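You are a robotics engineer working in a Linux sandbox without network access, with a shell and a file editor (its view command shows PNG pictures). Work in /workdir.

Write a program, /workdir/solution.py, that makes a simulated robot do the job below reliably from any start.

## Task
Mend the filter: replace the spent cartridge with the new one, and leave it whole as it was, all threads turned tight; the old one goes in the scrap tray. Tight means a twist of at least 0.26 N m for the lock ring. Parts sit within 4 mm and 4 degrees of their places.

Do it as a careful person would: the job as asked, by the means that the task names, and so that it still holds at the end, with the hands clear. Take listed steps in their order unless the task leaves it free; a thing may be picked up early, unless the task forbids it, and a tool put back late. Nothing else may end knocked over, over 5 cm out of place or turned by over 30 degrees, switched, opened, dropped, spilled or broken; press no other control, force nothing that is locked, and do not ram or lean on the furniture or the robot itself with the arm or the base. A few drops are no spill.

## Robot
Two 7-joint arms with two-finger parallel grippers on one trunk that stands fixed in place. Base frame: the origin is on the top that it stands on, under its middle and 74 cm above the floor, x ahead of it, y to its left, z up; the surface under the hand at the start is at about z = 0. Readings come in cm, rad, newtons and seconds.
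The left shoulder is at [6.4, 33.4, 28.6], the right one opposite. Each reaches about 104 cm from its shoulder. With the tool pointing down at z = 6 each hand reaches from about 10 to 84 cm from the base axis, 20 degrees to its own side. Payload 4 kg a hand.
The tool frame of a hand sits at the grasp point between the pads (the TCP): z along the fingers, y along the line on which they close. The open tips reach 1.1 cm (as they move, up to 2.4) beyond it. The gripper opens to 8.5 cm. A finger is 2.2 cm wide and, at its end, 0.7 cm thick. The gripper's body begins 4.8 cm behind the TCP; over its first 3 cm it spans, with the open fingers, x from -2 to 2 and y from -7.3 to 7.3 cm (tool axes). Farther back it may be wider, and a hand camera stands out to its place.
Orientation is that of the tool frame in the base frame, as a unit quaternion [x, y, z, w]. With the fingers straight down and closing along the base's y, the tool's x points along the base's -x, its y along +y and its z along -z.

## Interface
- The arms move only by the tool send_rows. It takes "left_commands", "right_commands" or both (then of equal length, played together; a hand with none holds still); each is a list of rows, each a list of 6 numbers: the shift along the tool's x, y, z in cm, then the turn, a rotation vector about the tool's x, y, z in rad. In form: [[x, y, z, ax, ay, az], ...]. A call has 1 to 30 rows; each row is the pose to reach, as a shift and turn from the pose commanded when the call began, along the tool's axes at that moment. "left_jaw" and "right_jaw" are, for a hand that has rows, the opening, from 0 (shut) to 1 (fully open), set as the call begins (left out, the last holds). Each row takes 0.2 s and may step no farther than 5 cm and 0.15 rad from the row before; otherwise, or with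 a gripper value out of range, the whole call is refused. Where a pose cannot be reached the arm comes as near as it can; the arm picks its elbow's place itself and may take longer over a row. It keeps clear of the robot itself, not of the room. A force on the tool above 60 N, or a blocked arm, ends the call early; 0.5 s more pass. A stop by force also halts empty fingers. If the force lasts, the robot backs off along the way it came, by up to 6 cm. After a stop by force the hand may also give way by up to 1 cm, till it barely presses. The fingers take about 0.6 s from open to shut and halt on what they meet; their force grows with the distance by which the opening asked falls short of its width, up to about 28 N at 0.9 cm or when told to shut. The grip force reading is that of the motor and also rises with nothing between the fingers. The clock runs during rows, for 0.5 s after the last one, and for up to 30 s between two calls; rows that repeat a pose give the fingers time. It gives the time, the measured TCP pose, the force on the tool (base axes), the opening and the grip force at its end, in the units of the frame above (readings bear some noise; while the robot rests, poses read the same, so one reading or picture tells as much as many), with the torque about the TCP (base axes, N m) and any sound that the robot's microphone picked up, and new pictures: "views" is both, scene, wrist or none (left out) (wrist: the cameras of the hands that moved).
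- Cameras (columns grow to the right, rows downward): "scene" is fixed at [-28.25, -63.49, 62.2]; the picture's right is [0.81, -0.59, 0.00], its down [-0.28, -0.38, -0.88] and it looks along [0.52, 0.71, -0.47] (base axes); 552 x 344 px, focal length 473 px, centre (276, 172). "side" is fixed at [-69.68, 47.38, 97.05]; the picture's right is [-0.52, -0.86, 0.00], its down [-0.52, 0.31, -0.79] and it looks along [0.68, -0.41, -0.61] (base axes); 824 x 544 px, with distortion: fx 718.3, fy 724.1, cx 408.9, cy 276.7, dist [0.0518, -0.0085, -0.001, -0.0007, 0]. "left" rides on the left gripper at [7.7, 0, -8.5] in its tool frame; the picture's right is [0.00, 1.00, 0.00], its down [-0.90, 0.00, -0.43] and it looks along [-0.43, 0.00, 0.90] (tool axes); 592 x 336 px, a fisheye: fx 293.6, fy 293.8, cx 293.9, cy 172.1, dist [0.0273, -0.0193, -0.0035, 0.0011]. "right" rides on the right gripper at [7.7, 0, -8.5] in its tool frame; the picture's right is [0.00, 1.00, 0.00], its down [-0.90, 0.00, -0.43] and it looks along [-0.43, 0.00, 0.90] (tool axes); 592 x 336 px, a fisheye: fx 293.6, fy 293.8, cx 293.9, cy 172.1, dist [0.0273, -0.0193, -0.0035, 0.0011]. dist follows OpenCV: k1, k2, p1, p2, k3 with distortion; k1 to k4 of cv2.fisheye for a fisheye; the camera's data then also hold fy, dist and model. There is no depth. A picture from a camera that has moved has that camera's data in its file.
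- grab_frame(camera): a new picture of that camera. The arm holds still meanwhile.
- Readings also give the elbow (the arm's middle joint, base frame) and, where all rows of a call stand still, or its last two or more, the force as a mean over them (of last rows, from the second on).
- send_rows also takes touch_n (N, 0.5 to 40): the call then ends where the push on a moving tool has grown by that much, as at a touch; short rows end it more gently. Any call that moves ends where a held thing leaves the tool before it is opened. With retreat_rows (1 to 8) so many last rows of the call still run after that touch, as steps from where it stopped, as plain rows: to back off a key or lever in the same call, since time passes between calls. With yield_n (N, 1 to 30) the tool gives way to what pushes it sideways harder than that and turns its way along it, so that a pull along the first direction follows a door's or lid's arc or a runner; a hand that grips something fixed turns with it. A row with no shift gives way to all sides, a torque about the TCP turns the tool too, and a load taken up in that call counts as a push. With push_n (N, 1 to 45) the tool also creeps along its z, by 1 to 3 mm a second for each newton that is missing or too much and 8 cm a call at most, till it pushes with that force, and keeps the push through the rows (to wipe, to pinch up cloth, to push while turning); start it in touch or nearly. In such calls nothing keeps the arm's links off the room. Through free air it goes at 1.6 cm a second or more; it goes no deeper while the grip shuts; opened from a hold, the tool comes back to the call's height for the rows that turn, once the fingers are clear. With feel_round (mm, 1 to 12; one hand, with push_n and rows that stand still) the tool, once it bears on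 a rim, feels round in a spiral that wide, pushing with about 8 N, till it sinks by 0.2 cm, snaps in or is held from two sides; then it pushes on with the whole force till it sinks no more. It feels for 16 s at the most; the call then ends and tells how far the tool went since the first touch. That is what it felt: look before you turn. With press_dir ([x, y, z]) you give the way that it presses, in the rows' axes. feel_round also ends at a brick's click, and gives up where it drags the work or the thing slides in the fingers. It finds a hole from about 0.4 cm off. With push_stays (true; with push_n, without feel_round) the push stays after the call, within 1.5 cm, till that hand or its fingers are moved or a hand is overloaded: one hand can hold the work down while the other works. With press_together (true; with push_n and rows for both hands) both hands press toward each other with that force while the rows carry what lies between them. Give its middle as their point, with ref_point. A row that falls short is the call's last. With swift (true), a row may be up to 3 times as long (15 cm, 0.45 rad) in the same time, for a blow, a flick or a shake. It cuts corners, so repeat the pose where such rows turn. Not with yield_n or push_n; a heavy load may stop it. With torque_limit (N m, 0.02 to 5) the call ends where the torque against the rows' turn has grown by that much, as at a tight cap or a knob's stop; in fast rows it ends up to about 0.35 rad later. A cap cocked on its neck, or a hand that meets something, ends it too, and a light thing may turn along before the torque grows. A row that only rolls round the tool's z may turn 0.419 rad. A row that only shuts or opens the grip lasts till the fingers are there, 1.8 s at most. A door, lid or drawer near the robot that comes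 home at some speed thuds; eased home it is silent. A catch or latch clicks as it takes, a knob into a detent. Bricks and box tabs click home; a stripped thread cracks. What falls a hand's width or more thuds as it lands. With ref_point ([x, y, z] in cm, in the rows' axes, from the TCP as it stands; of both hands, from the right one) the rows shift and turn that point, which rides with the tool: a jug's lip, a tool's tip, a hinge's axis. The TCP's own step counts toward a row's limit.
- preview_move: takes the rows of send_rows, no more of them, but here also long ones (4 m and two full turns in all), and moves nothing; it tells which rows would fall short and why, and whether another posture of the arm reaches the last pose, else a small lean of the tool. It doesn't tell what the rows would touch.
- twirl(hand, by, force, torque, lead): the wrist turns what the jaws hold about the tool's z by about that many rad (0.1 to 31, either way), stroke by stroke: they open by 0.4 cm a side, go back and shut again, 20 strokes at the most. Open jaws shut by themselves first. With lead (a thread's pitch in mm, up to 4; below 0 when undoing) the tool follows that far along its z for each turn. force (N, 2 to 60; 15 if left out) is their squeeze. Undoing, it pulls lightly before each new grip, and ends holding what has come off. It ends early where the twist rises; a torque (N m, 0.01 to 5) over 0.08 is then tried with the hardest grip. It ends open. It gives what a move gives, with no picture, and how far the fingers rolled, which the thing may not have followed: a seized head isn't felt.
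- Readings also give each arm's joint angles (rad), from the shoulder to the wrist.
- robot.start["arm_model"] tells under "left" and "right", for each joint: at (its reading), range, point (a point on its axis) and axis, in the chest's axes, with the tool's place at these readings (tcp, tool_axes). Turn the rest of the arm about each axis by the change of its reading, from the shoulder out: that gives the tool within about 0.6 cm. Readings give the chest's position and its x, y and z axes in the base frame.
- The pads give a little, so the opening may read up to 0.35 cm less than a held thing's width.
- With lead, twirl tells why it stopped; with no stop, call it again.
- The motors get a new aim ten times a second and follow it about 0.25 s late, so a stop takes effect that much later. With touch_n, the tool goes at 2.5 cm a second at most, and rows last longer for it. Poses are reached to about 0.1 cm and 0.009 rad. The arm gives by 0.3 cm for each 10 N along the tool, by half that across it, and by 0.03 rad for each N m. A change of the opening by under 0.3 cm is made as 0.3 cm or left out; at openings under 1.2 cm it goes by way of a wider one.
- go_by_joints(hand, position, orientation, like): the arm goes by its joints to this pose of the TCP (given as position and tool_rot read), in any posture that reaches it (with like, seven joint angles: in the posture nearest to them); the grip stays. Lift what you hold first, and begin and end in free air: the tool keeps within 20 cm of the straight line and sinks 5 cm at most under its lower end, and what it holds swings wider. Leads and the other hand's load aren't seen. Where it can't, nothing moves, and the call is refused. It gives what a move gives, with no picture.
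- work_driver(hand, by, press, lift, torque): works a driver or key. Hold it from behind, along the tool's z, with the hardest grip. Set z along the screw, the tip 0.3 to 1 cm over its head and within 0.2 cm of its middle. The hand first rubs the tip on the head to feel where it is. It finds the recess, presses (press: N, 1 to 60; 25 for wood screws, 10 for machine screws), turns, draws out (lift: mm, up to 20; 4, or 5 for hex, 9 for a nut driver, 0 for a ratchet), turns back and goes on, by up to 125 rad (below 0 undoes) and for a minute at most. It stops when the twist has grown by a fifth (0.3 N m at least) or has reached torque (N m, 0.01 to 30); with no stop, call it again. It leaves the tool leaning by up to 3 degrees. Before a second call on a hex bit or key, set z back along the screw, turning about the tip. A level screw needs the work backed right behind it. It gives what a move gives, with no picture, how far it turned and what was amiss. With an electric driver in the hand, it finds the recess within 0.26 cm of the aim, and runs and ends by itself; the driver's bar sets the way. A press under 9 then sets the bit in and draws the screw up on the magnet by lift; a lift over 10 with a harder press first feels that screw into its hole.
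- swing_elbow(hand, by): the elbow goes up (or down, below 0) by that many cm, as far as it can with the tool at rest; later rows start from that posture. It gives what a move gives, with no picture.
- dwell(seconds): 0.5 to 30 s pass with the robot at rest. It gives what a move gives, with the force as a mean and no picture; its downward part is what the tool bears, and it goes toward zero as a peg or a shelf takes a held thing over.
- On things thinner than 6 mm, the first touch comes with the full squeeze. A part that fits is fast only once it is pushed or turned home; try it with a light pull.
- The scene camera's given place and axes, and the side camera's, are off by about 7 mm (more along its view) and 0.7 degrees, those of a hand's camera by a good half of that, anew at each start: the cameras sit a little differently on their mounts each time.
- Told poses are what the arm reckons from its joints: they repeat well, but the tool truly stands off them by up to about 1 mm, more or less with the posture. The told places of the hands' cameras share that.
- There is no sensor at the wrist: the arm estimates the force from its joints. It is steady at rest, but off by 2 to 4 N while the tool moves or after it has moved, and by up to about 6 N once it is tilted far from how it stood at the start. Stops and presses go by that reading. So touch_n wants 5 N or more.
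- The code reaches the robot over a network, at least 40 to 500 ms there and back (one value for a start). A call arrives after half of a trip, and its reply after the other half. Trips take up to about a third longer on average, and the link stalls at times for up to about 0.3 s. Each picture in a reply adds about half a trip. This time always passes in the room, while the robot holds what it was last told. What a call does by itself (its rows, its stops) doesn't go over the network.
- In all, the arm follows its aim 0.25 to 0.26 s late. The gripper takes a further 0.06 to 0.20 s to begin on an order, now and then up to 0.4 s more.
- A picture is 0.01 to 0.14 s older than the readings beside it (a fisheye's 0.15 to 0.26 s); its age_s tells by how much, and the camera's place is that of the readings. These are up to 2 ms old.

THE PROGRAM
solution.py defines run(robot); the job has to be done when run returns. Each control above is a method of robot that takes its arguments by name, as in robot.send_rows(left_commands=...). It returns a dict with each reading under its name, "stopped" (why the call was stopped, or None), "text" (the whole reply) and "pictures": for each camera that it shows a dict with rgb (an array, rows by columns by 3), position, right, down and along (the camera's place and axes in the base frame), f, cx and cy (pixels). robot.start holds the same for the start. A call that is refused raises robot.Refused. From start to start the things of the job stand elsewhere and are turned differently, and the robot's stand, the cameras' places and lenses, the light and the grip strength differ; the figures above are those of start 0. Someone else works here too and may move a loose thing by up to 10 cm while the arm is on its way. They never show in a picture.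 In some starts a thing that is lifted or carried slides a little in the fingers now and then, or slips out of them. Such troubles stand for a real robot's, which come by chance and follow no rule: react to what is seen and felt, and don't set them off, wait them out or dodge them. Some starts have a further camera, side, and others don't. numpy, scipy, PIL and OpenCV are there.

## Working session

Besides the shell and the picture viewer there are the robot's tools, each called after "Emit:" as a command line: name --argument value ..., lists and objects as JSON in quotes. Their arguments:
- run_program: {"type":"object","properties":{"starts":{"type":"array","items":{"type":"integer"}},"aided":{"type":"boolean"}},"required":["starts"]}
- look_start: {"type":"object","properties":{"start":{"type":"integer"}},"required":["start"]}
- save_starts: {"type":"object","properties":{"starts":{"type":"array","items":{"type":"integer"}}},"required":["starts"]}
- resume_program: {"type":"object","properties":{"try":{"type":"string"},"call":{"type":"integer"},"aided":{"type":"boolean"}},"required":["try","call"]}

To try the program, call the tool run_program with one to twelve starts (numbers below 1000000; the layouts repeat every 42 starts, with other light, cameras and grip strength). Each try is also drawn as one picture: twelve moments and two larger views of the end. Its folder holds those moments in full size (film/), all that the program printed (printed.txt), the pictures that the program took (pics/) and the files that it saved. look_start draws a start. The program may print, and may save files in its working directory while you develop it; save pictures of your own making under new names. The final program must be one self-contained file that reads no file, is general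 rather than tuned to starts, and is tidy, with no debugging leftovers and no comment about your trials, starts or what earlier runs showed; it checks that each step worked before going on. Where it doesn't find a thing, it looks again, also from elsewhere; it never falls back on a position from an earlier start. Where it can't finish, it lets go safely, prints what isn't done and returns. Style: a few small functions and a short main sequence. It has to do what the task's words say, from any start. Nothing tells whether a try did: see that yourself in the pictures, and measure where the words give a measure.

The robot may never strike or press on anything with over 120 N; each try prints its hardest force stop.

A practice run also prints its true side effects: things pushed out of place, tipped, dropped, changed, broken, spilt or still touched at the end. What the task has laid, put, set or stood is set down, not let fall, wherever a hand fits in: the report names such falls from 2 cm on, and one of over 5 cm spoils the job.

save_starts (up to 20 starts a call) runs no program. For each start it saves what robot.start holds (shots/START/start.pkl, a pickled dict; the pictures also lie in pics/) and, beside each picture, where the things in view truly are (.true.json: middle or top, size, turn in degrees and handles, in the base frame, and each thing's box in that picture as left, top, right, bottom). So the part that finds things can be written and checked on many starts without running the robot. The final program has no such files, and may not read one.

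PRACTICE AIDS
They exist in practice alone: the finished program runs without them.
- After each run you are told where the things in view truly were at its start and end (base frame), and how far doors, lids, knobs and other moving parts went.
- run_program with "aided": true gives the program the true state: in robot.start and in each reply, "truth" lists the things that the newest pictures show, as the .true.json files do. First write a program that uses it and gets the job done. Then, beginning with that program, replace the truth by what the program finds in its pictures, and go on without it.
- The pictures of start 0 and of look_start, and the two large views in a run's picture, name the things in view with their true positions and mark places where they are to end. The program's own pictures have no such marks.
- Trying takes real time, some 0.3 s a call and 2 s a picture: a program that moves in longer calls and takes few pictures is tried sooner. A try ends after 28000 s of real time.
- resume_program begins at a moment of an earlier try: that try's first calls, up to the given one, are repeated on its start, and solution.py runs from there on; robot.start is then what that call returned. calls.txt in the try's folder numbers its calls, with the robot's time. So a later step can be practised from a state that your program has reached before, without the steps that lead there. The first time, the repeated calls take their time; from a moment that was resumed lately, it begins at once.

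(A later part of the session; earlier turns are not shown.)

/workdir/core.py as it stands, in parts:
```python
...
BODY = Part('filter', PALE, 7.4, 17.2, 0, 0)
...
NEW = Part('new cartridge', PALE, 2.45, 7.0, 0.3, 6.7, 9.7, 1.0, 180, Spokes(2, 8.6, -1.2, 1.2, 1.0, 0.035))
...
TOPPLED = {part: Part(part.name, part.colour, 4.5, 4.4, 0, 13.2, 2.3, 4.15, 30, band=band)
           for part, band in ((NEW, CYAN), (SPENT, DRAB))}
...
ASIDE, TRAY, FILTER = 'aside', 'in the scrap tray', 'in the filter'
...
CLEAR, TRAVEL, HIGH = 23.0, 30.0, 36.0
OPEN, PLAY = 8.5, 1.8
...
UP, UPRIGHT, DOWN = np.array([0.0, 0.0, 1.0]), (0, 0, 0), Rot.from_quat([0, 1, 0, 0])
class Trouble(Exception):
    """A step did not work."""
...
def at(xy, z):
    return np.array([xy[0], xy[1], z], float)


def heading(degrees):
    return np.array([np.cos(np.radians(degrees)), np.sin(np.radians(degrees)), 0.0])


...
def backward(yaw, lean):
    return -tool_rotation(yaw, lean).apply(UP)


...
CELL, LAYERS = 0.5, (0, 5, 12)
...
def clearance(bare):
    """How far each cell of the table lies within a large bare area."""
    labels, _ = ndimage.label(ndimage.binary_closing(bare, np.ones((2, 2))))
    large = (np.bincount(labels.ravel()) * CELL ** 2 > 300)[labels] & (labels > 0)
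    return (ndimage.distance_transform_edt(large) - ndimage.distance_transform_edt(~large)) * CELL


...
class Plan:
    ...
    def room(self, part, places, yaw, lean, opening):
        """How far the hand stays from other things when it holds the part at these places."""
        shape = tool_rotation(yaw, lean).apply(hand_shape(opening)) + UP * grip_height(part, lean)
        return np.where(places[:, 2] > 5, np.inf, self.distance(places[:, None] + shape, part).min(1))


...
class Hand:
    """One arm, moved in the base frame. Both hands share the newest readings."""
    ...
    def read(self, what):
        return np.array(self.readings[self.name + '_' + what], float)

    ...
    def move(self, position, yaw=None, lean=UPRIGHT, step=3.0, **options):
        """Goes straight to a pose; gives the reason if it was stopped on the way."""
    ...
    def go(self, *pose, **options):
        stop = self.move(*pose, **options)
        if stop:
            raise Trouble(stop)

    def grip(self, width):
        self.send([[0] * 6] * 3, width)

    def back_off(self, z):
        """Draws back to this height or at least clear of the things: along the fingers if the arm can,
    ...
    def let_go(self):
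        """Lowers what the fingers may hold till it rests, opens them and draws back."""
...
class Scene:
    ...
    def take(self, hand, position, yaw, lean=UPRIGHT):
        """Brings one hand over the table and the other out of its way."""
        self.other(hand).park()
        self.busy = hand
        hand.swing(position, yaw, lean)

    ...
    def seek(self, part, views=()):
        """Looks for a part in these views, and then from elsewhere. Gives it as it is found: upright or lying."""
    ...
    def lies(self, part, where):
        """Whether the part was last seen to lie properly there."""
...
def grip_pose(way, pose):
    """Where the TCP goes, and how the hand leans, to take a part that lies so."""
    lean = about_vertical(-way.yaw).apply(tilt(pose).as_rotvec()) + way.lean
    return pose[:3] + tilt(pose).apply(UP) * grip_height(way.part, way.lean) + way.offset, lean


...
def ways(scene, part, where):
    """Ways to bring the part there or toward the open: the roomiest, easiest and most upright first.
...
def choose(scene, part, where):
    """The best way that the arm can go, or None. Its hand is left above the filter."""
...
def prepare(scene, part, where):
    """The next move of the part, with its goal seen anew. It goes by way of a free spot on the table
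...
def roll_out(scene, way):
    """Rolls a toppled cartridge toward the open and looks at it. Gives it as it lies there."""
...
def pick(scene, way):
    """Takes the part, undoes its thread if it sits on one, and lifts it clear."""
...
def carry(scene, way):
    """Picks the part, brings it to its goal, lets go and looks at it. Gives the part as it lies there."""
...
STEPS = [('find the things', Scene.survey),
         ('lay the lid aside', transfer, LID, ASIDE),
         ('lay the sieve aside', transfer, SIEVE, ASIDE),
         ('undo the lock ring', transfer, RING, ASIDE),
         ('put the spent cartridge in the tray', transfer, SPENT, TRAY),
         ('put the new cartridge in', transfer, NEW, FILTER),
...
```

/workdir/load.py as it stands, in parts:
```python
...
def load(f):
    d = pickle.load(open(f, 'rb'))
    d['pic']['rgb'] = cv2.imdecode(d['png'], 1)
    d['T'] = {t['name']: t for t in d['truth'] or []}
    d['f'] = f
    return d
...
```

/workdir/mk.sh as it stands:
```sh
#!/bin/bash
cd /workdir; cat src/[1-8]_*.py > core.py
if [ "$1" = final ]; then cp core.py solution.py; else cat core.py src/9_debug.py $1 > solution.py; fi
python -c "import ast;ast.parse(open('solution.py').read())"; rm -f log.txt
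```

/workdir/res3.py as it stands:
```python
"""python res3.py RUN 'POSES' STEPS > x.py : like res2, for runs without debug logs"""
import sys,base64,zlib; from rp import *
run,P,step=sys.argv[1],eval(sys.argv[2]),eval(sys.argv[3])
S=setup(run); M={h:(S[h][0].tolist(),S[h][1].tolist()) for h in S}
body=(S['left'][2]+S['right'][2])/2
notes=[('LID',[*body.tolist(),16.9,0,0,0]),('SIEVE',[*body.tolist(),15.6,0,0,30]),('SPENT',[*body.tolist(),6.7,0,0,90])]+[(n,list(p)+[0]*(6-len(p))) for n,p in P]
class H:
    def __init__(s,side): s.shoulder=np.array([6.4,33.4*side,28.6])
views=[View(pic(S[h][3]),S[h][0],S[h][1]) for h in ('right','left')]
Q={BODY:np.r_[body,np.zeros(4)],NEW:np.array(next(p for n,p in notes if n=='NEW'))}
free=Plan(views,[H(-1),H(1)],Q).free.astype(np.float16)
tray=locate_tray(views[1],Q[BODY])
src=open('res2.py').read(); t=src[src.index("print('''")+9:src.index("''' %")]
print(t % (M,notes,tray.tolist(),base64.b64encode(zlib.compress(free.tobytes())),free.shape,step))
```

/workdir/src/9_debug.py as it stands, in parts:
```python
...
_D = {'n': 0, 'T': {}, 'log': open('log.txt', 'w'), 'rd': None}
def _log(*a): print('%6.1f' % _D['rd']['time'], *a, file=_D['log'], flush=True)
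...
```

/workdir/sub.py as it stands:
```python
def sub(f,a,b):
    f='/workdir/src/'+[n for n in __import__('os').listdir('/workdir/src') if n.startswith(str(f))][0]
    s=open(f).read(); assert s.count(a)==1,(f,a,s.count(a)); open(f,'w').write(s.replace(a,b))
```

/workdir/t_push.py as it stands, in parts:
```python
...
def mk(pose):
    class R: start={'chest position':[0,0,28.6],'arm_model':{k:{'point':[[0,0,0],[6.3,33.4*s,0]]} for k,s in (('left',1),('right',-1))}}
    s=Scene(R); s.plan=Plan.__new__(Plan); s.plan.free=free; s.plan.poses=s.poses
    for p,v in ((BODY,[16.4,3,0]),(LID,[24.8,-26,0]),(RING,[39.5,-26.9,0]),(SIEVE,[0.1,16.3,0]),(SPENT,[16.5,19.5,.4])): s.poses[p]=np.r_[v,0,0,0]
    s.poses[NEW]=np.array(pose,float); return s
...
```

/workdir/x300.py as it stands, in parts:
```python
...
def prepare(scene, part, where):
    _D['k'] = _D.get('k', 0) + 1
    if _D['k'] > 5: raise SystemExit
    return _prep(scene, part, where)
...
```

Emit:
resume_program --try "069_start300" --call 207

```text
start 300: the program ran to its end; ended at 580 s after 50 calls; force stops 0; side effects: none; picture: runs/073_start300/film.png
truly, at the start (base frame, cm): new cartridge middle [14.5, -14.8, 4.3], turned 150.0 degrees; grit sieve middle [16.5, 3.0, 16.6], turned -90.0 degrees; filter lid middle [16.5, 3.0, 18.9], turned -90.0 degrees; spent cartridge middle [16.5, 3.0, 11.0], turned -90.0 degrees; scrap top [16.5, 19.5, 0.4], turned -90.0 degrees; leaflet middle [36.9, 5.0, 13.3], turned -85.0 degrees; water filter middle [15.0, 3.0, 8.6], turned -90.0 degrees
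truly, at the end (base frame, cm): new cartridge middle [23.2, -5.5, 2.2], turned -46.0 degrees; grit sieve middle [0.2, 16.1, 1.0], turned -90.0 degrees; filter lid middle [25.2, -26.1, 2.0], turned -96.0 degrees; lock ring middle [40.0, -26.9, 0.9], turned 87.0 degrees; spent cartridge middle [16.2, 19.4, 4.7], turned -121.0 degrees; scrap top [16.5, 19.5, 0.4], turned -90.0 degrees; water filter middle [15.0, 3.0, 8.6], turned -90.0 degrees; leaflet middle [36.9, 5.0, 13.3], turned -85.0 degrees; juice bottle middle [31.5, -46.5, 6.4], turned -90.0 degrees; scrap tray middle [16.5, 19.5, 1.3], turned -90.0 degrees; juice bottle middle [31.5, -55.0, 6.4], turned -90.0 degrees; juice bottle middle [23.5, -46.5, 6.4], turned -90.0 degrees; juice bottle middle [23.5, -55.0, 6.4], turned -90.0 degrees; juice bottle middle [15.5, -46.5, 6.4], turned -90.0 degrees; juice bottle middle [15.5, -55.0, 6.4], turned -90.0 degrees
```

```bash
cd /workdir && cut -c8-170 runs/073_start300/log.txt
```

```text
  v001 new-lying [23.2 -5.4  0. ] tilt 0 turn 216
right -15 (0.6, -0.3) 0 far 3 right : row 2, 3 (row 2: joint 4 at its end (1 is at the shoulder); short by 2.7 cm and 0.087 rad; no clear po
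right -15 (0.6, -0.3) 0 near 4 right : row 3, 4 (row 3: joint 4 at its end (1 is at the shoulder); short by 11.7 cm and 0.0 rad; no clear pos
right -255 (-0.6, -0.6) 0 far 5 right : row 4, 5 (row 4: joint 4 at its end (1 is at the shoulder); short by 8.9 cm and 0.332 rad; no clear po
right -255 (-0.6, -0.6) 0 near 6 right : row 4, 5, 6 (row 4: joint 4 at its end (1 is at the shoulder); short by 1.6 cm and 0.07 rad; no clear 
right 15 (0.6, -0.6) 0 far 3 right : row 2, 3 (row 2: joint 4 at its end (1 is at the shoulder); short by 9.1 cm and 0.279 rad; no clear po
right 15 (0.6, -0.6) 0 near 4 right : row 2, 3, 4 (row 2: joint 4 at its end (1 is at the shoulder); short by 1.8 cm and 0.087 rad; no clear
right -195 (-0.6, 0.3) 0 far 4 right : row 3, 4 (row 3: joint 4 at its end (1 is at the shoulder); short by 2.8 cm and 0.087 rad; no clear po
right -195 (-0.6, 0.3) 0 near 5 right : row 4, 5 (row 4: joint 4 at its end (1 is at the shoulder); short by 11.9 cm and 0.0 rad; no clear pos
right 36.0 (0.4, -0.4) 4.15 far 3 right : row 3 (row 3: joint 4 at its end (1 is at the shoulder); short by 24.3 cm and 0.0 rad; no clear postur
right 36.0 (0.4, -0.4) 4.15 near 4 right : row 3, 4 (row 3: joint 4 at its end (1 is at the shoulder); short by 7.4 cm and 0.0 rad; no clear post
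right 15 (0.6, -0.3) 0 far 3 right : row 2, 3 (row 2: joint 4, 7 at its end (1 is at the shoulder); short by 1.8 cm and 0.052 rad; no clear
right 15 (0.6, -0.3) 0 near 4 right : row 3, 4 (row 3: joint 4, 7 at its end (1 is at the shoulder); short by 10.2 cm and 0.0 rad; no clear 
right -225 (-0.6, -0.3) 0 far 4 right : row 2, 3, 4 (row 2: joint 6, 7 at its end (1 is at the shoulder); short by 0.2 cm and 0.052 rad; no cl
right -225 (-0.6, -0.3) 0 near 5 right : row 2, 4, 5 (row 2: joint 6, 7 at its end (1 is at the shoulder); short by 0.2 cm and 0.052 rad; no cl
right -144.0 (-0.4, 0.4) 4.15 far 4 right : row 4 (row 4: joint 4 at its end (1 is at the shoulder); short by 24.3 cm and 0.0 rad; no clear postur
right -144.0 (-0.4, 0.4) 4.15 near 5 right : row 4, 5 (row 4: joint 4 at its end (1 is at the shoulder); short by 9.2 cm and 0.0 rad; no clear post
right -144.0 (0.4, -0.4) 4.15 far 4 every row is in reach
right -144.0 (0.4, -0.4) 4.15 near 5 every row is in reach
right 36.0 (-0.4, 0.4) 4.15 far 3 every row is in reach
right 36.0 (-0.4, 0.4) 4.15 near 4 every row is in reach
left 45 (0.3, -0.6) 0 far 3 left : row 2, 3 (row 2: the arm would meet the other arm; short by 6.4 cm and 0.157 rad; another posture of th
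left 45 (0.3, -0.6) 0 near 4 left : row 2, 3, 4 (row 2: joint 6 at its end (1 is at the shoulder); short by 1.0 cm and 0.035 rad; another p
left -15 (0.6, -0.3) 0 far 3 left : row 2, 3 (row 2: the arm would meet the other arm; short by 4.0 cm and 0.122 rad; another posture of th
left -15 (0.6, -0.3) 0 near 4 left : row 3, 4 (row 3: the arm would meet the other arm; short by 13.6 cm and 0.0 rad; another posture of the
left 105 (-0.6, -0.6) 0 far 3 left : row 2, 3 (row 2: the arm would meet the other arm; short by 10.4 cm and 0.332 rad; no clear posture rea
left 105 (-0.6, -0.6) 0 near 4 left : row 2, 3, 4 (row 2: the arm would meet the other arm; short by 3.8 cm and 0.175 rad; no clear posture r
left 36.0 (0.4, -0.4) 4.15 far 3 left : row 2 (row 2: joint 6 at its end (1 is at the shoulder); short by 3.1 cm and 0.07 rad; another posture 
left 36.0 (0.4, -0.4) 4.15 near 4 every row is in reach
left 15 (0.6, -0.6) 0 far 3 left : row 2, 3 (row 2: the arm would meet the other arm; short by 10.5 cm and 0.314 rad; no clear posture rea
left 15 (0.6, -0.6) 0 near 4 left : row 2, 3, 4 (row 2: the arm would meet the other arm; short by 4.0 cm and 0.192 rad; no clear posture r
left 75 (-0.3, -0.6) 0 far 3 left : row 2, 3 (row 2: the arm would meet the other arm; short by 3.8 cm and 0.105 rad; another posture of th
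left 75 (-0.3, -0.6) 0 near 4 left : row 3, 4 (row 3: the arm would meet the other arm; short by 11.6 cm and 0.0 rad; another posture of the
left 165 (-0.6, 0.3) 0 far 4 left : row 3, 4 (row 3: the arm would meet the other arm; short by 4.1 cm and 0.122 rad; another posture of th
left 165 (-0.6, 0.3) 0 near 5 left : row 4, 5 (row 4: the arm would meet the other arm; short by 13.6 cm and 0.0 rad; another posture of the
left 15 (0.6, -0.3) 0 far 3 left : row 2, 3 (row 2: joint 6 at its end (1 is at the shoulder); short by 5.2 cm and 0.122 rad; another post
left 15 (0.6, -0.3) 0 near 4 left : row 2, 3 (row 2: joint 6 at its end (1 is at the shoulder); short by 2.3 cm and 0.087 rad; another post
left 135 (-0.6, -0.3) 0 far 3 left : row 2, 3 (row 2: the arm would meet the other arm; short by 6.5 cm and 0.192 rad; another posture of th
left 135 (-0.6, -0.3) 0 near 4 left : row 2, 3, 4 (row 2: joint 6 at its end (1 is at the shoulder); short by 1.0 cm and 0.035 rad; another p
left 216.0 (-0.4, 0.4) 4.15 far 4 left : row 3 (row 3: joint 6 at its end (1 is at the shoulder); short by 3.0 cm and 0.07 rad; another posture 
left 216.0 (-0.4, 0.4) 4.15 near 5 every row is in reach
left 36.0 (-0.4, 0.4) 4.15 far 3 every row is in reach
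left 36.0 (-0.4, 0.4) 4.15 near 4 every row is in reach
left 216.0 (0.4, -0.4) 4.15 far 4 every row is in reach
left 216.0 (0.4, -0.4) 4.15 near 5 every row is in reach
```

```bash
cd /workdir && python - <<'E'
from sub import sub
sub(6,'''def worth(room):''','''def entry_pose(way, pose):
    """The pose (position, yaw, lean) from which the hand comes down to a part that lies so."""
    point, lean = grip_pose(way, pose)
    near = point + backward(way.yaw, lean) * 12
    return np.r_[at(near, max(near[2], TRAVEL)), way.yaw, lean]


def worth(room):''')
sub(6,'''        above = np.r_[point + backward(way.yaw, lean) * (TRAVEL - point[2]), way.yaw, lean]
        path = [np.r_[home, yaw, UPRIGHT], above, np.r_[point, way.yaw, lean], above]
        path += [np.r_[at(way.goal, z) + way.offset, way.end_yaw, way.lean] for z in (TRAVEL, way.goal[2] + part.grip)]
        path += [path[-1] + np.r_[backward(way.end_yaw, way.lean) * 12, np.zeros(4)]]
''','''        above = entry_pose(way, scene.poses[part])
        path = [np.r_[home, yaw, UPRIGHT], above, np.r_[point, way.yaw, lean], above]
        if way.width:
            end = way.goal + UP * part.grip
            path += [np.r_[place, way.end_yaw, way.lean]
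                     for place in (at(end, TRAVEL), end, end + backward(way.end_yaw, way.lean) * 10)]
''')
sub(6,'''    point, lean = grip_pose(way, planned)
    hand.go(point + backward(way.yaw, lean) * max(TRAVEL - point[2], 12), way.yaw, lean, jaw=OPEN)
''','''    above = entry_pose(way, planned)
    hand.go(above[:3], way.yaw, above[4:], jaw=OPEN)
''')
E
sed -i "s/_D\['k'\] > 5/_D['k'] > 3/" x300.py; ./mk.sh x300.py
```

```text
(no output)
```

Emit:
resume_program --try "069_start300" --call 207 --aided true

```text
start 300: the program ran to its end; ended at 679 s after 62 calls; force stops 0; side effects: none; picture: runs/074_start300/film.png
truly, at the start (base frame, cm): new cartridge middle [14.5, -14.8, 4.3], turned 150.0 degrees; grit sieve middle [16.5, 3.0, 16.6], turned -90.0 degrees; filter lid middle [16.5, 3.0, 18.9], turned -90.0 degrees; spent cartridge middle [16.5, 3.0, 11.0], turned -90.0 degrees; scrap top [16.5, 19.5, 0.4], turned -90.0 degrees; leaflet middle [36.9, 5.0, 13.3], turned -85.0 degrees; water filter middle [15.0, 3.0, 8.6], turned -90.0 degrees
truly, at the end (base frame, cm): new cartridge middle [23.2, -5.5, 2.2], turned -46.0 degrees; grit sieve middle [0.2, 16.1, 1.0], turned -90.0 degrees; filter lid middle [25.2, -26.1, 2.0], turned -96.0 degrees; lock ring middle [40.0, -26.9, 0.9], turned 87.0 degrees; spent cartridge middle [16.2, 19.4, 4.7], turned -121.0 degrees; scrap top [16.5, 19.5, 0.4], turned -90.0 degrees; water filter middle [15.0, 3.0, 8.6], turned -90.0 degrees; leaflet middle [36.9, 5.0, 13.3], turned -85.0 degrees; juice bottle middle [31.5, -46.5, 6.4], turned -90.0 degrees; juice bottle middle [31.5, -55.0, 6.4], turned -90.0 degrees; juice bottle middle [23.5, -46.5, 6.4], turned -90.0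 degrees; juice bottle middle [23.5, -55.0, 6.4], turned -90.0 degrees; juice bottle middle [15.5, -46.5, 6.4], turned -90.0 degrees; juice bottle middle [15.5, -55.0, 6.4], turned -90.0 degrees; scrap tray middle [16.5, 19.5, 1.3], turned -90.0 degrees
Looking again: the pose is out of reach
Looking again: stopped in row 9 (left hand): the force on the tool changed by as much as was asked; the commanded pose now lies on the row's line, as far along as the tool got
Looking again: stopped in row 10 (left hand): the force on the tool changed by as much as was asked; the commanded pose now lies on the row's line, as far along as the tool got
```

```bash
cd /workdir && cut -c1-150 runs/074_start300/log.txt
```

```text
 553.7   v001 new-lying [23.2 -5.4  0. ] tilt 0 turn 216 err [-0.   0.1  0. ] tilt 85 yaw -46.0 
 565.6 ROLL new cartridge aside left yaw -15 -15 pitch 0.6,-0.3 w 0 goal [25.55 -8.64  0.  ] room 0.3 previews 4
 567.9   v002 new-lying [23.2 -5.4  0. ] tilt 0 turn 216 err [-0.   0.1  0. ] tilt 85 yaw -46.0 
 570.7     at [ 18.54 -11.19  26.95] F [-0.3 -0.3  0.2] w 8.52
 579.4   v003 new-lying [23.  -5.4  0. ] tilt 0 turn 216 err [-0.2  0.1  0. ] tilt 85 yaw -46.0 
 597.0 WAY new cartridge aside left yaw 36.0 36.0 pitch 0.2,-0.2 w 4.15 goal [ 19. -12.   0.] room -2.4 previews 14
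 599.1   v004 new-lying [23.2 -5.4  0. ] tilt 0 turn 216 err [-0.   0.1  0. ] tilt 85 yaw -46.0 
 606.1   stop send_rows left [22.84 -7.92 15.94] w 8.52 stopped in row 9 (left hand): the force on the tool changed by as much as was asked; the c 
 606.1     at [22.84 -7.92 15.94] F [ 1.9 -2.9  0.2] w 8.52
 618.7   v005 new-lying [23.  -5.4  0. ] tilt 0 turn 216 err [-0.2  0.1  0. ] tilt 85 yaw -46.0 
 655.3 WAY new cartridge aside left yaw 216.0 246.0 pitch -0.2,0.4 w 4.15 goal [ 19. -12.   0.] room -2.3 previews 11
 657.4   v006 new-lying [23.  -5.4  0. ] tilt 0 turn 216 err [-0.2  0.1  0. ] tilt 85 yaw -46.0 
 665.5   stop send_rows left [21.46 -8.55 12.98] w 8.52 stopped in row 10 (left hand): the force on the tool changed by as much as was asked; the  
 665.5     at [21.46 -8.55 12.98] F [ 0.7 -3.2 -1.8] w 8.52
 679.0   v007 new-lying [23.2 -5.4  0. ] tilt 0 turn 216 err [-0.   0.1  0. ] tilt 85 yaw -46.0 
```

```bash
cd /workdir && python - <<'E'
import pickle,glob
seen=set()
for f in sorted(glob.glob('runs/068_start*/v00[1-8]*.pkl')):
    for t in pickle.load(open(f,'rb'))['truth']:
        if t['name']=='leaflet' and abs(t['centre'][1])<30 and tuple(t['centre']) not in seen: seen.add(tuple(t['centre'])); print(f.split('/')[1],t)
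E
ls start0/pics; python - <<'E'
import cv2
a=cv2.imread('/workdir/runs/069_start300/film.png'); print(a.shape); cv2.imwrite('/workdir/c.png',a[600:,:640])
E
```

```text
068_start101 {'name': 'leaflet', 'centre': [47.5, -7.7, 13.3], 'size': [42.0, 19.3, 26.5], 'yaw': -89.0, 'tilt': 0, 'foot_top_z': [0.0, 26.5]}
068_start104 {'name': 'leaflet', 'centre': [45.2, -9.2, 13.3], 'size': [42.0, 19.3, 26.5], 'yaw': -90.0, 'tilt': 0, 'foot_top_z': [0.0, 26.5]}
068_start106 {'name': 'leaflet', 'centre': [39.8, -3.6, 13.3], 'size': [42.0, 19.3, 26.5], 'yaw': -81.0, 'tilt': 0, 'foot_top_z': [0.0, 26.5]}
068_start107 {'name': 'leaflet', 'centre': [35.8, -6.7, 13.3], 'size': [42.0, 19.3, 26.5], 'yaw': -89.0, 'tilt': 0, 'foot_top_z': [0.0, 26.5]}
068_start108 {'name': 'leaflet', 'centre': [44.8, -7.1, 13.3], 'size': [42.0, 19.3, 26.5], 'yaw': -99.0, 'tilt': 0, 'foot_top_z': [0.0, 26.5]}
068_start109 {'name': 'leaflet', 'centre': [35.8, -4.2, 13.3], 'size': [42.0, 19.3, 26.5], 'yaw': -92.0, 'tilt': 0, 'foot_top_z': [0.0, 26.5]}
068_start110 {'name': 'leaflet', 'centre': [42.0, -14.7, 13.3], 'size': [42.0, 19.3, 26.5], 'yaw': -89.0, 'tilt': 0, 'foot_top_z': [0.0, 26.5]}
068_start111 {'name': 'leaflet', 'centre': [42.7, -8.7, 13.3], 'size': [42.0, 19.3, 26.5], 'yaw': -105.0, 'tilt': 0, 'foot_top_z': [0.0, 26.5]}
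068_start200 {'name': 'leaflet', 'centre': [40.0, -0.7, 13.3], 'size': [42.0, 19.3, 26.5], 'yaw': -90.0, 'tilt': 0, 'foot_top_z': [0.0, 26.5]}
068_start205 {'name': 'leaflet', 'centre': [44.8, -11.7, 13.3], 'size': [42.0, 19.3, 26.5], 'yaw': -95.0, 'tilt': 0, 'foot_top_z': [0.0, 26.5]}
068_start211 {'name': 'leaflet', 'centre': [39.4, -12.1, 13.3], 'size': [42.0, 19.3, 26.5], 'yaw': -83.0, 'tilt': 0, 'foot_top_z': [0.0, 26.5]}
068_start95 {'name': 'leaflet', 'centre': [42.4, 3.8, 13.3], 'size': [42.0, 19.3, 26.5], 'yaw': -90.0, 'tilt': 0, 'foot_top_z': [0.0, 26.5]}
000_left.json
000_left.png
000_right.json
000_right.png
000_scene.json
000_scene.png
000_side.json
000_side.png
(1000, 1280, 3)
```

View /workdir/c.png

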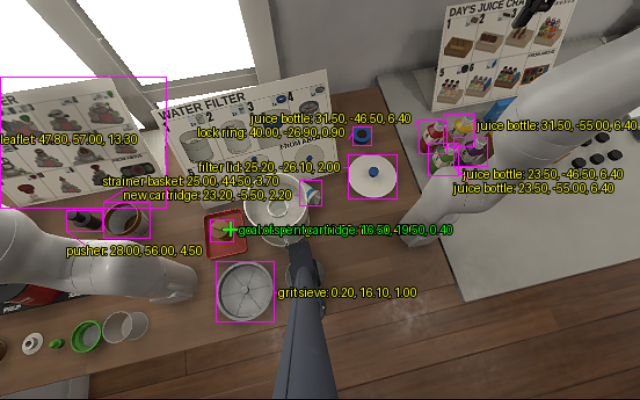

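```bash
cd /workdir && python - <<'E'
from sub import sub
sub(3,'''            layers.append(clearance(bare))
''','''            layers.append(clearance(bare | np.roll(bare, round(z * LEAFLET_SLOPE / CELL), 0)))
''')
sub(3,"CELL, LAYERS = 0.5, (0, 5, 12)\n","CELL, LAYERS, LEAFLET_SLOPE = 0.5, (0, 5, 12), 0.35\n")
sub(3,'''    The parts count by their known poses, all else by where two pictures show no table."""''','''    The parts count by their known poses, all else by where two pictures show no table. The leaflet leans back."""''')
sub(6,'''    angles = (0, 0.2, -0.2, 0.4, -0.4)
    return [(roll, pitch, 0) for roll in (angles if part.lying else [0]) for pitch in angles]''','''    angles = (0, 0.2, -0.2, 0.4, -0.4)
    return [(roll, pitch, 0) for roll in (angles if part.lying else [0]) for pitch in angles]''')
E
./mk.sh final; sed -n '/^_prep = /,$p' x300.py > xtail.py; python res3.py 069_start300 "[('NEW',[14.4,-14.7,0]),('LID',[24.83,-26.05,0]),('RING',[39.55,-26.9,0]),('SIEVE',[0.1,16.3,0,0,0,32]),('SPENT',[16.5,19.5,0.4]),('NEW',[23,-5.4,0])]" "[5]" > x300.py; cat xtail.py >> x300.py
python - <<'E'
from t_push import *
L=TOPPLED[NEW]
for pose in ([23.1,-5.4,0,0,0,216],[24.1,-6.8,0,0,0,216],[25,-8.1,0,0,0,216]):
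    s=mk(pose); print(pose,len(ways(s,L,FILTER)))
    for w in ways(s,L,ASIDE)[:12]:
        b=backward(w.yaw,w.lean); print('   ','grip' if w.width else 'ROLL',w.hand.name,w.yaw,w.lean,'toward %.0f'%np.degrees(np.arctan2(b[1],b[0])),w.goal,'room %.1f'%s.plan.room(L,(s.poses[L][:3]+w.offset)[None],w.yaw,w.lean,w.opening)[0])
E
```

```text
[23.1, -5.4, 0, 0, 0, 216] 0
    ROLL right -15 (0.6, 0, 0) toward -105 [25.5 -8.6  0. ] room 1.2
    ROLL left -15 (0.6, 0, 0) toward -105 [25.5 -8.6  0. ] room 1.2
    ROLL right -255 (-0.3, -0.6, 0) toward -102 [25.5 -8.6  0. ] room 1.6
    ROLL left 105 (-0.3, -0.6, 0) toward -102 [25.5 -8.6  0. ] room 1.6
    ROLL right -225 (-0.6, -0.3, 0) toward -108 [25.5 -8.6  0. ] room 1.2
    ROLL left 135 (-0.6, -0.3, 0) toward -108 [25.5 -8.6  0. ] room 1.2
    ROLL right 15 (0.6, -0.3, 0) toward -102 [25.5 -8.6  0. ] room 0.8
    ROLL left 15 (0.6, -0.3, 0) toward -102 [25.5 -8.6  0. ] room 0.8
    grip left 36.0 (0.4, -0.2, 0) toward -81 [ 19. -12.   0.] room -0.8
    ROLL right -135 (-0.3, 0.6, 0) toward -108 [25.5 -8.6  0. ] room 0.4
    ROLL left 45 (0.3, -0.6, 0) toward -108 [25.5 -8.6  0. ] room 0.4
    ROLL left 225 (-0.3, 0.6, 0) toward -108 [25.5 -8.6  0. ] room 0.4
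[24.1, -6.8, 0, 0, 0, 216] 0
    grip left 36.0 (0.4, -0.4, 0) toward -99 [ 19. -12.   0.] room 0.7
    ROLL left 75 (0, -0.3, 0) toward -105 [ 26.5 -10.    0. ] room 0.2
    grip right 36.0 (0.4, -0.4, 0) toward -99 [ 21. -11.   0.] room 0.7
    grip left 36.0 (0.2, -0.2, 0) toward -99 [ 19. -12.   0.] room -0.7
    ROLL left 45 (0.3, -0.3, 0) toward -90 [ 26.5 -10.    0. ] room 0.3
    grip left 36.0 (0.2, -0.4, 0) toward -117 [ 19. -12.   0.] room -0.4
    ROLL right -15 (0.3, 0, 0) toward -105 [ 26.5 -10.    0. ] room -0.2
    ROLL left -15 (0.3, 0, 0) toward -105 [ 26.5 -10.    0. ] room -0.2
    ROLL right 15 (0.6, -0.3, 0) toward -102 [ 26.5 -10.    0. ] room 2.0
    ROLL left 15 (0.6, -0.3, 0) toward -102 [ 26.5 -10.    0. ] room 2.0
    ROLL left 45 (0.3, -0.6, 0) toward -108 [ 26.5 -10.    0. ] room 1.8
    ROLL right -255 (-0.3, -0.3, 0) toward -120 [ 26.5 -10.    0. ] room 0.1
[25, -8.1, 0, 0, 0, 216] 0
    grip left 36.0 (0, -0.2, 0) toward -144 [ 17. -13.   0.] room -0.6
    grip left 36.0 (0, 0, 0) toward -180 [ 15. -14.   0.] room -1.4
    grip left 36.0 (0.2, -0.4, 0) toward -117 [ 19. -12.   0.] room -0.3
    grip left 36.0 (0, -0.4, 0) toward -144 [ 17. -12.   0.] room -0.4
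    grip left 36.0 (0.4, -0.4, 0) toward -99 [ 19. -12.   0.] room 0.1
    ROLL right -15 (0.6, 0, 0) toward -105 [22.6 -4.9  0. ] room 1.3
    ROLL left -15 (0.6, 0, 0) toward -105 [22.6 -4.9  0. ] room 1.3
    grip left 36.0 (0.2, -0.2, 0) toward -99 [ 19. -12.   0.] room -1.1
    ROLL right -255 (-0.3, -0.6, 0) toward -102 [22.6 -4.9  0. ] room 1.3
    ROLL left 105 (-0.3, -0.6, 0) toward -102 [22.6 -4.9  0. ] room 1.3
    ROLL right -225 (-0.6, -0.3, 0) toward -108 [22.6 -4.9  0. ] room 1.4
    ROLL left 135 (-0.6, -0.3, 0) toward -108 [22.6 -4.9  0. ] room 1.4
```

```bash
cd /workdir && python - <<'E'
from sub import sub
sub(6,'''        above = entry_pose(way, scene.poses[part])
        path = [np.r_[home, yaw, UPRIGHT], above, np.r_[point, way.yaw, lean], above]
''','''        above = entry_pose(way, scene.poses[part])
        down = [np.r_[point + backward(way.yaw, lean) * gap, way.yaw, lean] for gap in (7, 0, 7)]
        path = [np.r_[home, yaw, UPRIGHT], above, *down, above]
''')
E
sed -i "s/_D\['k'\] > 3/_D['k'] > 3/" x300.py; ./mk.sh x300.py
```

```text
(no output)
```

Emit:
resume_program --try "069_start300" --call 207 --aided true

```text
start 300: the program ran to its end; ended at 721 s after 72 calls; force stops 0; side effects: none; picture: runs/075_start300/film.png
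truly, at the start (base frame, cm): new cartridge middle [14.5, -14.8, 4.3], turned 150.0 degrees; grit sieve middle [16.5, 3.0, 16.6], turned -90.0 degrees; filter lid middle [16.5, 3.0, 18.9], turned -90.0 degrees; spent cartridge middle [16.5, 3.0, 11.0], turned -90.0 degrees; scrap top [16.5, 19.5, 0.4], turned -90.0 degrees; leaflet middle [36.9, 5.0, 13.3], turned -85.0 degrees; water filter middle [15.0, 3.0, 8.6], turned -90.0 degrees
truly, at the end (base frame, cm): new cartridge middle [18.8, -11.6, 2.2], turned -50.0 degrees; grit sieve middle [0.2, 16.1, 1.0], turned -90.0 degrees; filter lid middle [25.2, -26.1, 2.0], turned -96.0 degrees; lock ring middle [40.0, -26.9, 0.9], turned 87.0 degrees; spent cartridge middle [16.2, 19.4, 4.7], turned -121.0 degrees; scrap top [16.5, 19.5, 0.4], turned -90.0 degrees; water filter middle [15.0, 3.0, 8.6], turned -90.0 degrees; leaflet middle [36.9, 5.0, 13.3], turned -85.0 degrees; juice bottle middle [23.5, -46.5, 6.4], turned -90.0 degrees; juice bottle middle [15.5, -46.5, 6.4], turned -90.0 degrees; juice bottle middle [31.5, -46.5, 6.4], turned -90.0 degrees; scrap tray middle [16.5, 19.5, 1.3], turned -90.0 degrees; juice bottle middle [31.5, -55.0, 6.4], turned -90.0 degrees; juice bottle middle [23.5, -55.0, 6.4], turned -90.0 degrees; juice bottle middle [15.5, -55.0, 6.4], turned -90.0 degrees
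Looking again: the new cartridge is not in the fingers
Looking again: the new cartridge is not in the fingers
```

```bash
cd /workdir && cut -c1-150 runs/075_start300/log.txt
```

```text
 553.7   v001 new-lying [23.2 -5.4  0. ] tilt 0 turn 216 err [-0.   0.1  0. ] tilt 85 yaw -46.0 
 576.6 WAY new cartridge aside left yaw 36.0 36.0 pitch 0.4,-0.2 w 4.15 goal [ 19. -12.   0.] room -0.7 previews 8
 578.9   v002 new-lying [23.2 -5.4  0. ] tilt 0 turn 216 err [-0.   0.1  0. ] tilt 85 yaw -46.0 
 588.4     at [23.76 -8.31  9.54] F [ 1.3 -0.8 -0.4] w 8.52
 588.4   v003 new-lying [23.2 -5.2  0. ] tilt 0 turn 216 err [-0.   0.3  0. ] tilt 85 yaw -46.0 
 591.9   stop send_rows left [23.45 -6.17  5.08] w 5.88 stopped in row 13 (left hand): the force on the tool changed by as much as was asked; the  
 591.9     at [23.45 -6.17  5.08] F [ 4.3 -1.9 -0.9] w 5.88
 593.9   LETGO left [23.41 -6.1   5.26] w 3.57 force 26.5
 595.0   stop send_rows left [23.37 -6.12  5.32] w 3.48 stopped in row 2 (left hand): the force on the tool changed by as much as was asked; the c 
 608.1   v004 new-lying [23.  -5.4  0. ] tilt 0 turn 216 err [-0.2  0.2  0. ] tilt 85 yaw -47.0 
 632.7 WAY new cartridge aside left yaw 36.0 36.0 pitch 0.4,-0.2 w 4.15 goal [ 19. -12.   0.] room -0.8 previews 8
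 635.0   v005 new-lying [23.2 -5.4  0. ] tilt 0 turn 216 err [-0.   0.2  0. ] tilt 85 yaw -47.0 
 644.5     at [23.71 -8.35  9.57] F [ 1.1  0.  -0.2] w 8.49
 644.5   v006 new-lying [23.2 -5.2  0. ] tilt 0 turn 216 err [-0.   0.4  0. ] tilt 85 yaw -47.0 
 647.9   stop send_rows left [23.46 -6.28  4.94] w 5.91 stopped in row 13 (left hand): the force on the tool changed by as much as was asked; the  
 647.9     at [23.46 -6.28  4.94] F [ 2.9 -1.7 -1.7] w 5.91
 649.5   LETGO left [23.36 -6.12  5.17] w 3.69 force 26.0
 650.6   stop send_rows left [23.36 -6.16  5.23] w 3.6 stopped in row 2 (left hand): the force on the tool changed by as much as was asked; the c 
 667.3   v007 new-lying [23.4 -5.8  0. ] tilt 0 turn 216 err [-0.1 -0.   0. ] tilt 85 yaw -50.0 
 667.3 NOWAY new cartridge in the filter 0
 679.8 WAY new cartridge aside left yaw 36.0 36.0 pitch 0.4,-0.2 w 4.15 goal [ 19. -12.   0.] room -0.3 previews 1
 682.1   v008 new-lying [23.4 -5.6  0. ] tilt 0 turn 216 err [-0.1  0.2  0. ] tilt 85 yaw -50.0 
 691.6     at [23.86 -8.62  9.54] F [ 0.4 -0.2 -0.7] w 8.52
 691.6   v009 new-lying [23.6 -5.4  0. ] tilt 0 turn 216 err [0.1 0.4 0. ] tilt 85 yaw -50.0 
 695.4   stop send_rows left [23.8  -6.07  4.4 ] w 6.0 stopped in row 15 (left hand): the force on the tool changed by as much as was asked; the  
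 695.4     at [23.8  -6.07  4.4 ] F [ 1.6 -0.3  0.2] w 6.0
 703.3   hang new used [0. 0. 0.] true [-0.46  0.72 -1.11] 85
 716.1   stop send_rows left [ 19.01 -11.97   4.39] w 4.08 stopped in row 8 (left hand): the force on the tool changed by as much as was asked; the c 
 720.7   v011 new-lying [ 18.8 -11.2   0. ] tilt 0 turn 216 err [0.  0.4 0. ] tilt 85 yaw -50.0 
```

```bash
cd /workdir && cat > xs.py <<'E'

# practice harness: drops the new cartridge beside an obstacle, then lets the program bring it into the open
_mv = Hand.move
def _mv2(self, *a, **o):
    s = _mv(self, *a, **o)
    if sys._getframe(1).f_code.co_name == 'roll_out': _log('    rolled to', self.position, 'F', self.read('contact_force'))
    return s
Hand.move = _mv2
SPOTS = {1: [('f', -90), ('p', -80)], 2: [('f', -120), ('f', -60)], 3: [('p', -70), ('f', -100)], 4: [('b', 70), ('f', -80)],
         5: [('f', -70), ('b', 50)], 6: [('f', -100), ('p', -100)]}
def trial(scene, kind, az):
    form = scene.seek(NEW) if _D.get('did') else NEW
    _D['did'] = 1
    centre, r = {'f': (scene.poses[BODY], 7.4), 'p': ((0, 0), 6.0), 'b': (scene.right.shoulder, 7.5)}[kind]
    spot = at(centre, 0) + heading(az) * (r + 2.9)
    way = next(w for w in ways(scene, form, ASIDE) if w.width in (1.0, 4.15) and w.hand is scene.left)
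    scene.take(way.hand, at(scene.poses[BODY], HIGH), float(np.clip(way.yaw, -10, 250)))
    pick(scene, way); h = way.hand; h.back_off(TRAVEL)
    yaw = (az + 90) % 180
    h.go(at(spot, TRAVEL), yaw)
    if form.lying: h.move(at(spot, 17), yaw, touch_n=10)
    else: h.move(at(spot, 20) - heading(yaw) * 3, yaw, (0, -0.6, 0), touch_n=10)
    h.grip(h.width + 1.5); _log('DROPPED at', kind, az, spot, h.position)
    scene.poses[NEW] = np.r_[spot, 0, 0, 0]; h.let_go()
    form = scene.seek(NEW); scene.snags = []
    for k in range(5):
        try:
            if form.lying and scene.lies(form, ASIDE) and choose(scene, form, FILTER) or not form.lying and choose(scene, form, FILTER):
                _log('FREE after', k); return
            way = prepare(scene, form, ASIDE)
            form = carry(scene, way) if way.width else roll_out(scene, way)
        except Trouble as trouble:
            _log('  trouble', str(trouble)[:60]); scene.busy.let_go(); form = scene.seek(NEW)
    _log('STUCK'); raise Trouble('stuck')
_run = run
def run(robot):
    key = int(re.findall(r'start(\d+)', os.getcwd())[-1])
    STEPS[1:] = [('trial', trial, *s) for s in SPOTS[(key - 1) % 6 + 1]]
    _run(robot)
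E
./mk.sh xs.py
```

```text
(no output)
```

Emit:
run_program --starts '[1,2,3,4,5,6]' --aided true

```text
start 1: the program ran to its end; ended at 165 s after 74 calls; force stops 0; side effects: none; picture: runs/076_start1/film.png
truly, at the start (base frame, cm): new cartridge middle [5.4, -11.5, 4.3], turned -36.0 degrees; grit sieve middle [16.5, 3.0, 16.6], turned -90.0 degrees; filter lid middle [16.5, 3.0, 18.9], turned -90.0 degrees; scrap top [16.5, 19.5, 0.4], turned -90.0 degrees; leaflet middle [39.4, -12.1, 13.3], turned -83.0 degrees; water filter middle [15.0, 3.0, 8.6], turned -90.0 degrees; scrap tray middle [16.5, 19.5, 1.3], turned -90.0 degrees; strainer basket middle [25.0, 44.5, 3.7], turned -90.0 degrees
truly, at the end (base frame, cm): new cartridge middle [2.3, -8.7, 4.3], turned 10.0 degrees; grit sieve middle [16.5, 3.0, 16.6], turned -90.0 degrees; filter lid middle [16.5, 3.0, 18.9], turned -90.0 degrees; scrap top [16.5, 19.5, 0.4], turned -90.0 degrees; juice bottle middle [31.5, -46.5, 6.4], turned -90.0 degrees; leaflet middle [47.9, 57.0, 13.3], turned -90.0 degrees; juice bottle middle [31.5, -55.0, 6.4], turned -90.0 degrees; juice bottle middle [23.5, -46.5, 6.4], turned -90.0 degrees; juice bottle middle [23.5, -55.0, 6.4], turned -90.0 degrees; pusher middle [28.0, 56.0, 4.5], turned -90.0 degrees; strainer basket middle [25.0, 44.5, 3.7], turned -90.0 degrees; juice bottle middle [15.5, -46.5, 6.4], turned -90.0 degrees; juice bottle middle [15.5, -55.0, 6.4], turned -90.0 degrees
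The filter is mended.

start 2: the program ran to its end; ended at 381 s after 144 calls; force stops 0; side effects: none; picture: runs/076_start2/film.png
truly, at the start (base frame, cm): new cartridge middle [18.5, -11.5, 4.3], turned -39.0 degrees; grit sieve middle [21.5, 3.0, 16.6], turned -90.0 degrees; filter lid middle [21.5, 3.0, 18.9], turned -90.0 degrees; scrap top [21.5, 19.5, 0.4], turned -90.0 degrees; leaflet middle [44.3, 1.8, 13.3], turned -81.0 degrees; water filter middle [20.0, 3.0, 8.6], turned -90.0 degrees; strainer basket middle [30.0, 44.5, 3.7], turned -90.0 degrees; leaflet middle [52.8, 57.0, 13.3], turned -90.0 degrees; pusher middle [33.0, 56.0, 4.5], turned -90.0 degrees
truly, at the end (base frame, cm): new cartridge middle [19.8, -7.5, 2.2], turned -68.0 degrees; grit sieve middle [21.5, 3.0, 16.6], turned -90.0 degrees; filter lid middle [21.5, 3.1, 18.9], turned -89.0 degrees; scrap top [21.5, 19.5, 0.4], turned -90.0 degrees; juice bottle middle [36.5, -46.5, 6.4], turned -90.0 degrees; juice bottle middle [28.5, -46.5, 6.4], turned -90.0 degrees; juice bottle middle [36.5, -55.0, 6.4], turned -90.0 degrees; juice bottle middle [28.5, -55.0, 6.4], turned -90.0 degrees; juice bottle middle [20.5, -46.5, 6.4], turned -90.0 degrees; pusher middle [33.0, 56.0, 4.5], turned -90.0 degrees; strainer basket middle [30.0, 44.5, 3.7], turned -90.0 degrees; leaflet middle [52.8, 57.0, 13.3], turned -90.0 degrees; juice bottle middle [20.5, -55.0, 6.4], turned -90.0 degrees
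Stopped: stuck. Not done: trial; trial

start 3: the program ran to its end; ended at 369 s after 141 calls; force stops 0; side effects: none; picture: runs/076_start3/film.png
truly, at the start (base frame, cm): new cartridge middle [17.2, -18.8, 4.3], turned -69.0 degrees; grit sieve middle [21.5, 3.0, 16.6], turned -90.0 degrees; filter lid middle [21.5, 3.0, 18.9], turned -90.0 degrees; scrap top [21.5, 19.5, 0.4], turned -90.0 degrees; leaflet middle [47.1, -11.8, 13.3], turned -73.0 degrees; water filter middle [20.0, 3.0, 8.6], turned -90.0 degrees; scrap tray middle [21.5, 19.5, 1.3], turned -90.0 degrees; strainer basket middle [30.0, 44.5, 3.7], turned -90.0 degrees
truly, at the end (base frame, cm): new cartridge middle [21.3, -9.4, 2.2], turned 58.0 degrees; grit sieve middle [21.6, 3.2, 16.6], turned -90.0 degrees; filter lid middle [21.5, 3.3, 18.9], turned -91.0 degrees; scrap top [21.5, 19.5, 0.4], turned -90.0 degrees; juice bottle middle [36.5, -46.5, 6.4], turned -90.0 degrees; juice bottle middle [28.5, -46.5, 6.4], turned -90.0 degrees; juice bottle middle [36.5, -55.0, 6.4], turned -90.0 degrees; juice bottle middle [28.5, -55.0, 6.4], turned -90.0 degrees; juice bottle middle [20.5, -46.5, 6.4], turned -90.0 degrees; pusher middle [33.0, 56.0, 4.5], turned -90.0 degrees; strainer basket middle [30.0, 44.5, 3.7], turned -90.0 degrees; leaflet middle [52.9, 57.0, 13.3], turned -90.0 degrees; juice bottle middle [20.5, -55.0, 6.4], turned -90.0 degrees
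The filter is mended.

start 4: the program ran to its end; ended at 502 s after 177 calls; force stops 0; side effects: none; picture: runs/076_start4/film.png
truly, at the start (base frame, cm): new cartridge middle [9.4, -13.5, 4.3], turned 35.0 degrees; grit sieve middle [16.5, 3.0, 16.6], turned -90.0 degrees; filter lid middle [16.5, 3.0, 18.9], turned -90.0 degrees; scrap top [16.5, 19.5, 0.4], turned -90.0 degrees; leaflet middle [45.2, -4.1, 13.3], turned -96.0 degrees; water filter middle [15.0, 3.0, 8.6], turned -90.0 degrees; scrap tray middle [16.5, 19.5, 1.3], turned -90.0 degrees; strainer basket middle [25.0, 44.5, 3.7], turned -90.0 degrees
truly, at the end (base frame, cm): new cartridge middle [21.3, -10.5, 2.2], turned -134.0 degrees; grit sieve middle [16.5, 3.0, 16.6], turned -90.0 degrees; filter lid middle [16.5, 3.0, 18.9], turned -90.0 degrees; scrap top [16.5, 19.5, 0.4], turned -90.0 degrees; juice bottle middle [31.5, -46.5, 6.4], turned -90.0 degrees; juice bottle middle [31.5, -55.0, 6.4], turned -90.0 degrees; leaflet middle [47.9, 57.0, 13.3], turned -90.0 degrees; juice bottle middle [23.5, -46.5, 6.4], turned -90.0 degrees; juice bottle middle [23.5, -55.0, 6.4], turned -90.0 degrees; pusher middle [28.0, 56.0, 4.5], turned -90.0 degrees; strainer basket middle [25.0, 44.5, 3.7], turned -90.0 degrees; juice bottle middle [15.5, -46.5, 6.4], turned -90.0 degrees; juice bottle middle [15.5, -55.0, 6.4], turned -90.0 degrees
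Stopped: stuck. Not done: trial

start 5: the program ran to its end; ended at 286 s after 128 calls; force stops 0; side effects: none; picture: runs/076_start5/film.png
truly, at the start (base frame, cm): new cartridge middle [1.3, -12.5, 4.3], turned 99.0 degrees; grit sieve middle [16.5, 3.0, 16.6], turned -90.0 degrees; filter lid middle [16.5, 3.0, 18.9], turned -90.0 degrees; scrap top [16.5, 19.5, 0.4], turned -90.0 degrees; leaflet middle [38.6, -10.0, 13.3], turned -89.0 degrees; water filter middle [15.0, 3.0, 8.6], turned -90.0 degrees; scrap tray middle [16.5, 19.5, 1.3], turned -90.0 degrees; strainer basket middle [25.0, 44.5, 3.7], turned -90.0 degrees
truly, at the end (base frame, cm): new cartridge middle [21.2, -20.2, 2.2], turned 29.0 degrees; grit sieve middle [16.5, 3.0, 16.6], turned -90.0 degrees; filter lid middle [16.5, 3.0, 18.9], turned -90.0 degrees; scrap top [16.5, 19.5, 0.4], turned -90.0 degrees; juice bottle middle [31.5, -46.5, 6.4], turned -90.0 degrees; leaflet middle [47.9, 57.0, 13.3], turned -90.0 degrees; juice bottle middle [31.5, -55.0, 6.4], turned -90.0 degrees; juice bottle middle [23.5, -46.5, 6.4], turned -90.0 degrees; juice bottle middle [23.5, -55.0, 6.4], turned -90.0 degrees; pusher middle [28.0, 56.0, 4.5], turned -90.0 degrees; strainer basket middle [25.0, 44.5, 3.7], turned -90.0 degrees; juice bottle middle [15.4, -46.6, 6.4], turned -91.0 degrees; juice bottle middle [15.5, -55.0, 6.4], turned -90.0 degrees
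The filter is mended.

start 6: the program ran to its end; ended at 101 s after 43 calls; force stops 0; side effects: none; picture: runs/076_start6/film.png
truly, at the start (base frame, cm): new cartridge middle [14.5, -14.8, 4.3], turned 150.0 degrees; grit sieve middle [16.5, 3.0, 16.6], turned -90.0 degrees; filter lid middle [16.5, 3.0, 18.9], turned -90.0 degrees; scrap top [16.5, 19.5, 0.4], turned -90.0 degrees; leaflet middle [36.9, 5.0, 13.3], turned -85.0 degrees; water filter middle [15.0, 3.0, 8.6], turned -90.0 degrees; strainer basket middle [25.0, 44.5, 3.7], turned -90.0 degrees; scrap tray middle [16.5, 19.5, 1.3], turned -90.0 degrees; leaflet middle [47.9, 57.0, 13.3], turned -90.0 degrees
truly, at the end (base frame, cm): new cartridge middle [14.7, -10.6, 4.3], turned -96.0 degrees; grit sieve middle [16.5, 3.0, 16.6], turned -90.0 degrees; filter lid middle [16.5, 3.0, 18.9], turned -90.0 degrees; scrap top [16.5, 19.5, 0.4], turned -90.0 degrees; juice bottle middle [31.5, -46.5, 6.4], turned -90.0 degrees; juice bottle middle [31.5, -55.0, 6.4], turned -90.0 degrees; leaflet middle [47.9, 57.0, 13.3], turned -90.0 degrees; juice bottle middle [23.5, -46.5, 6.4], turned -90.0 degrees; juice bottle middle [23.5, -55.0, 6.4], turned -90.0 degrees; pusher middle [28.0, 56.0, 4.5], turned -90.0 degrees; strainer basket middle [25.0, 44.5, 3.7], turned -90.0 degrees; juice bottle middle [15.5, -46.5, 6.4], turned -90.0 degrees; juice bottle middle [15.5, -55.0, 6.4], turned -90.0 degrees
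Stopped: stopped in row 17 (left hand): the held thing left the tool; the commanded pose is now the measured one. Not done: trial; trial
```

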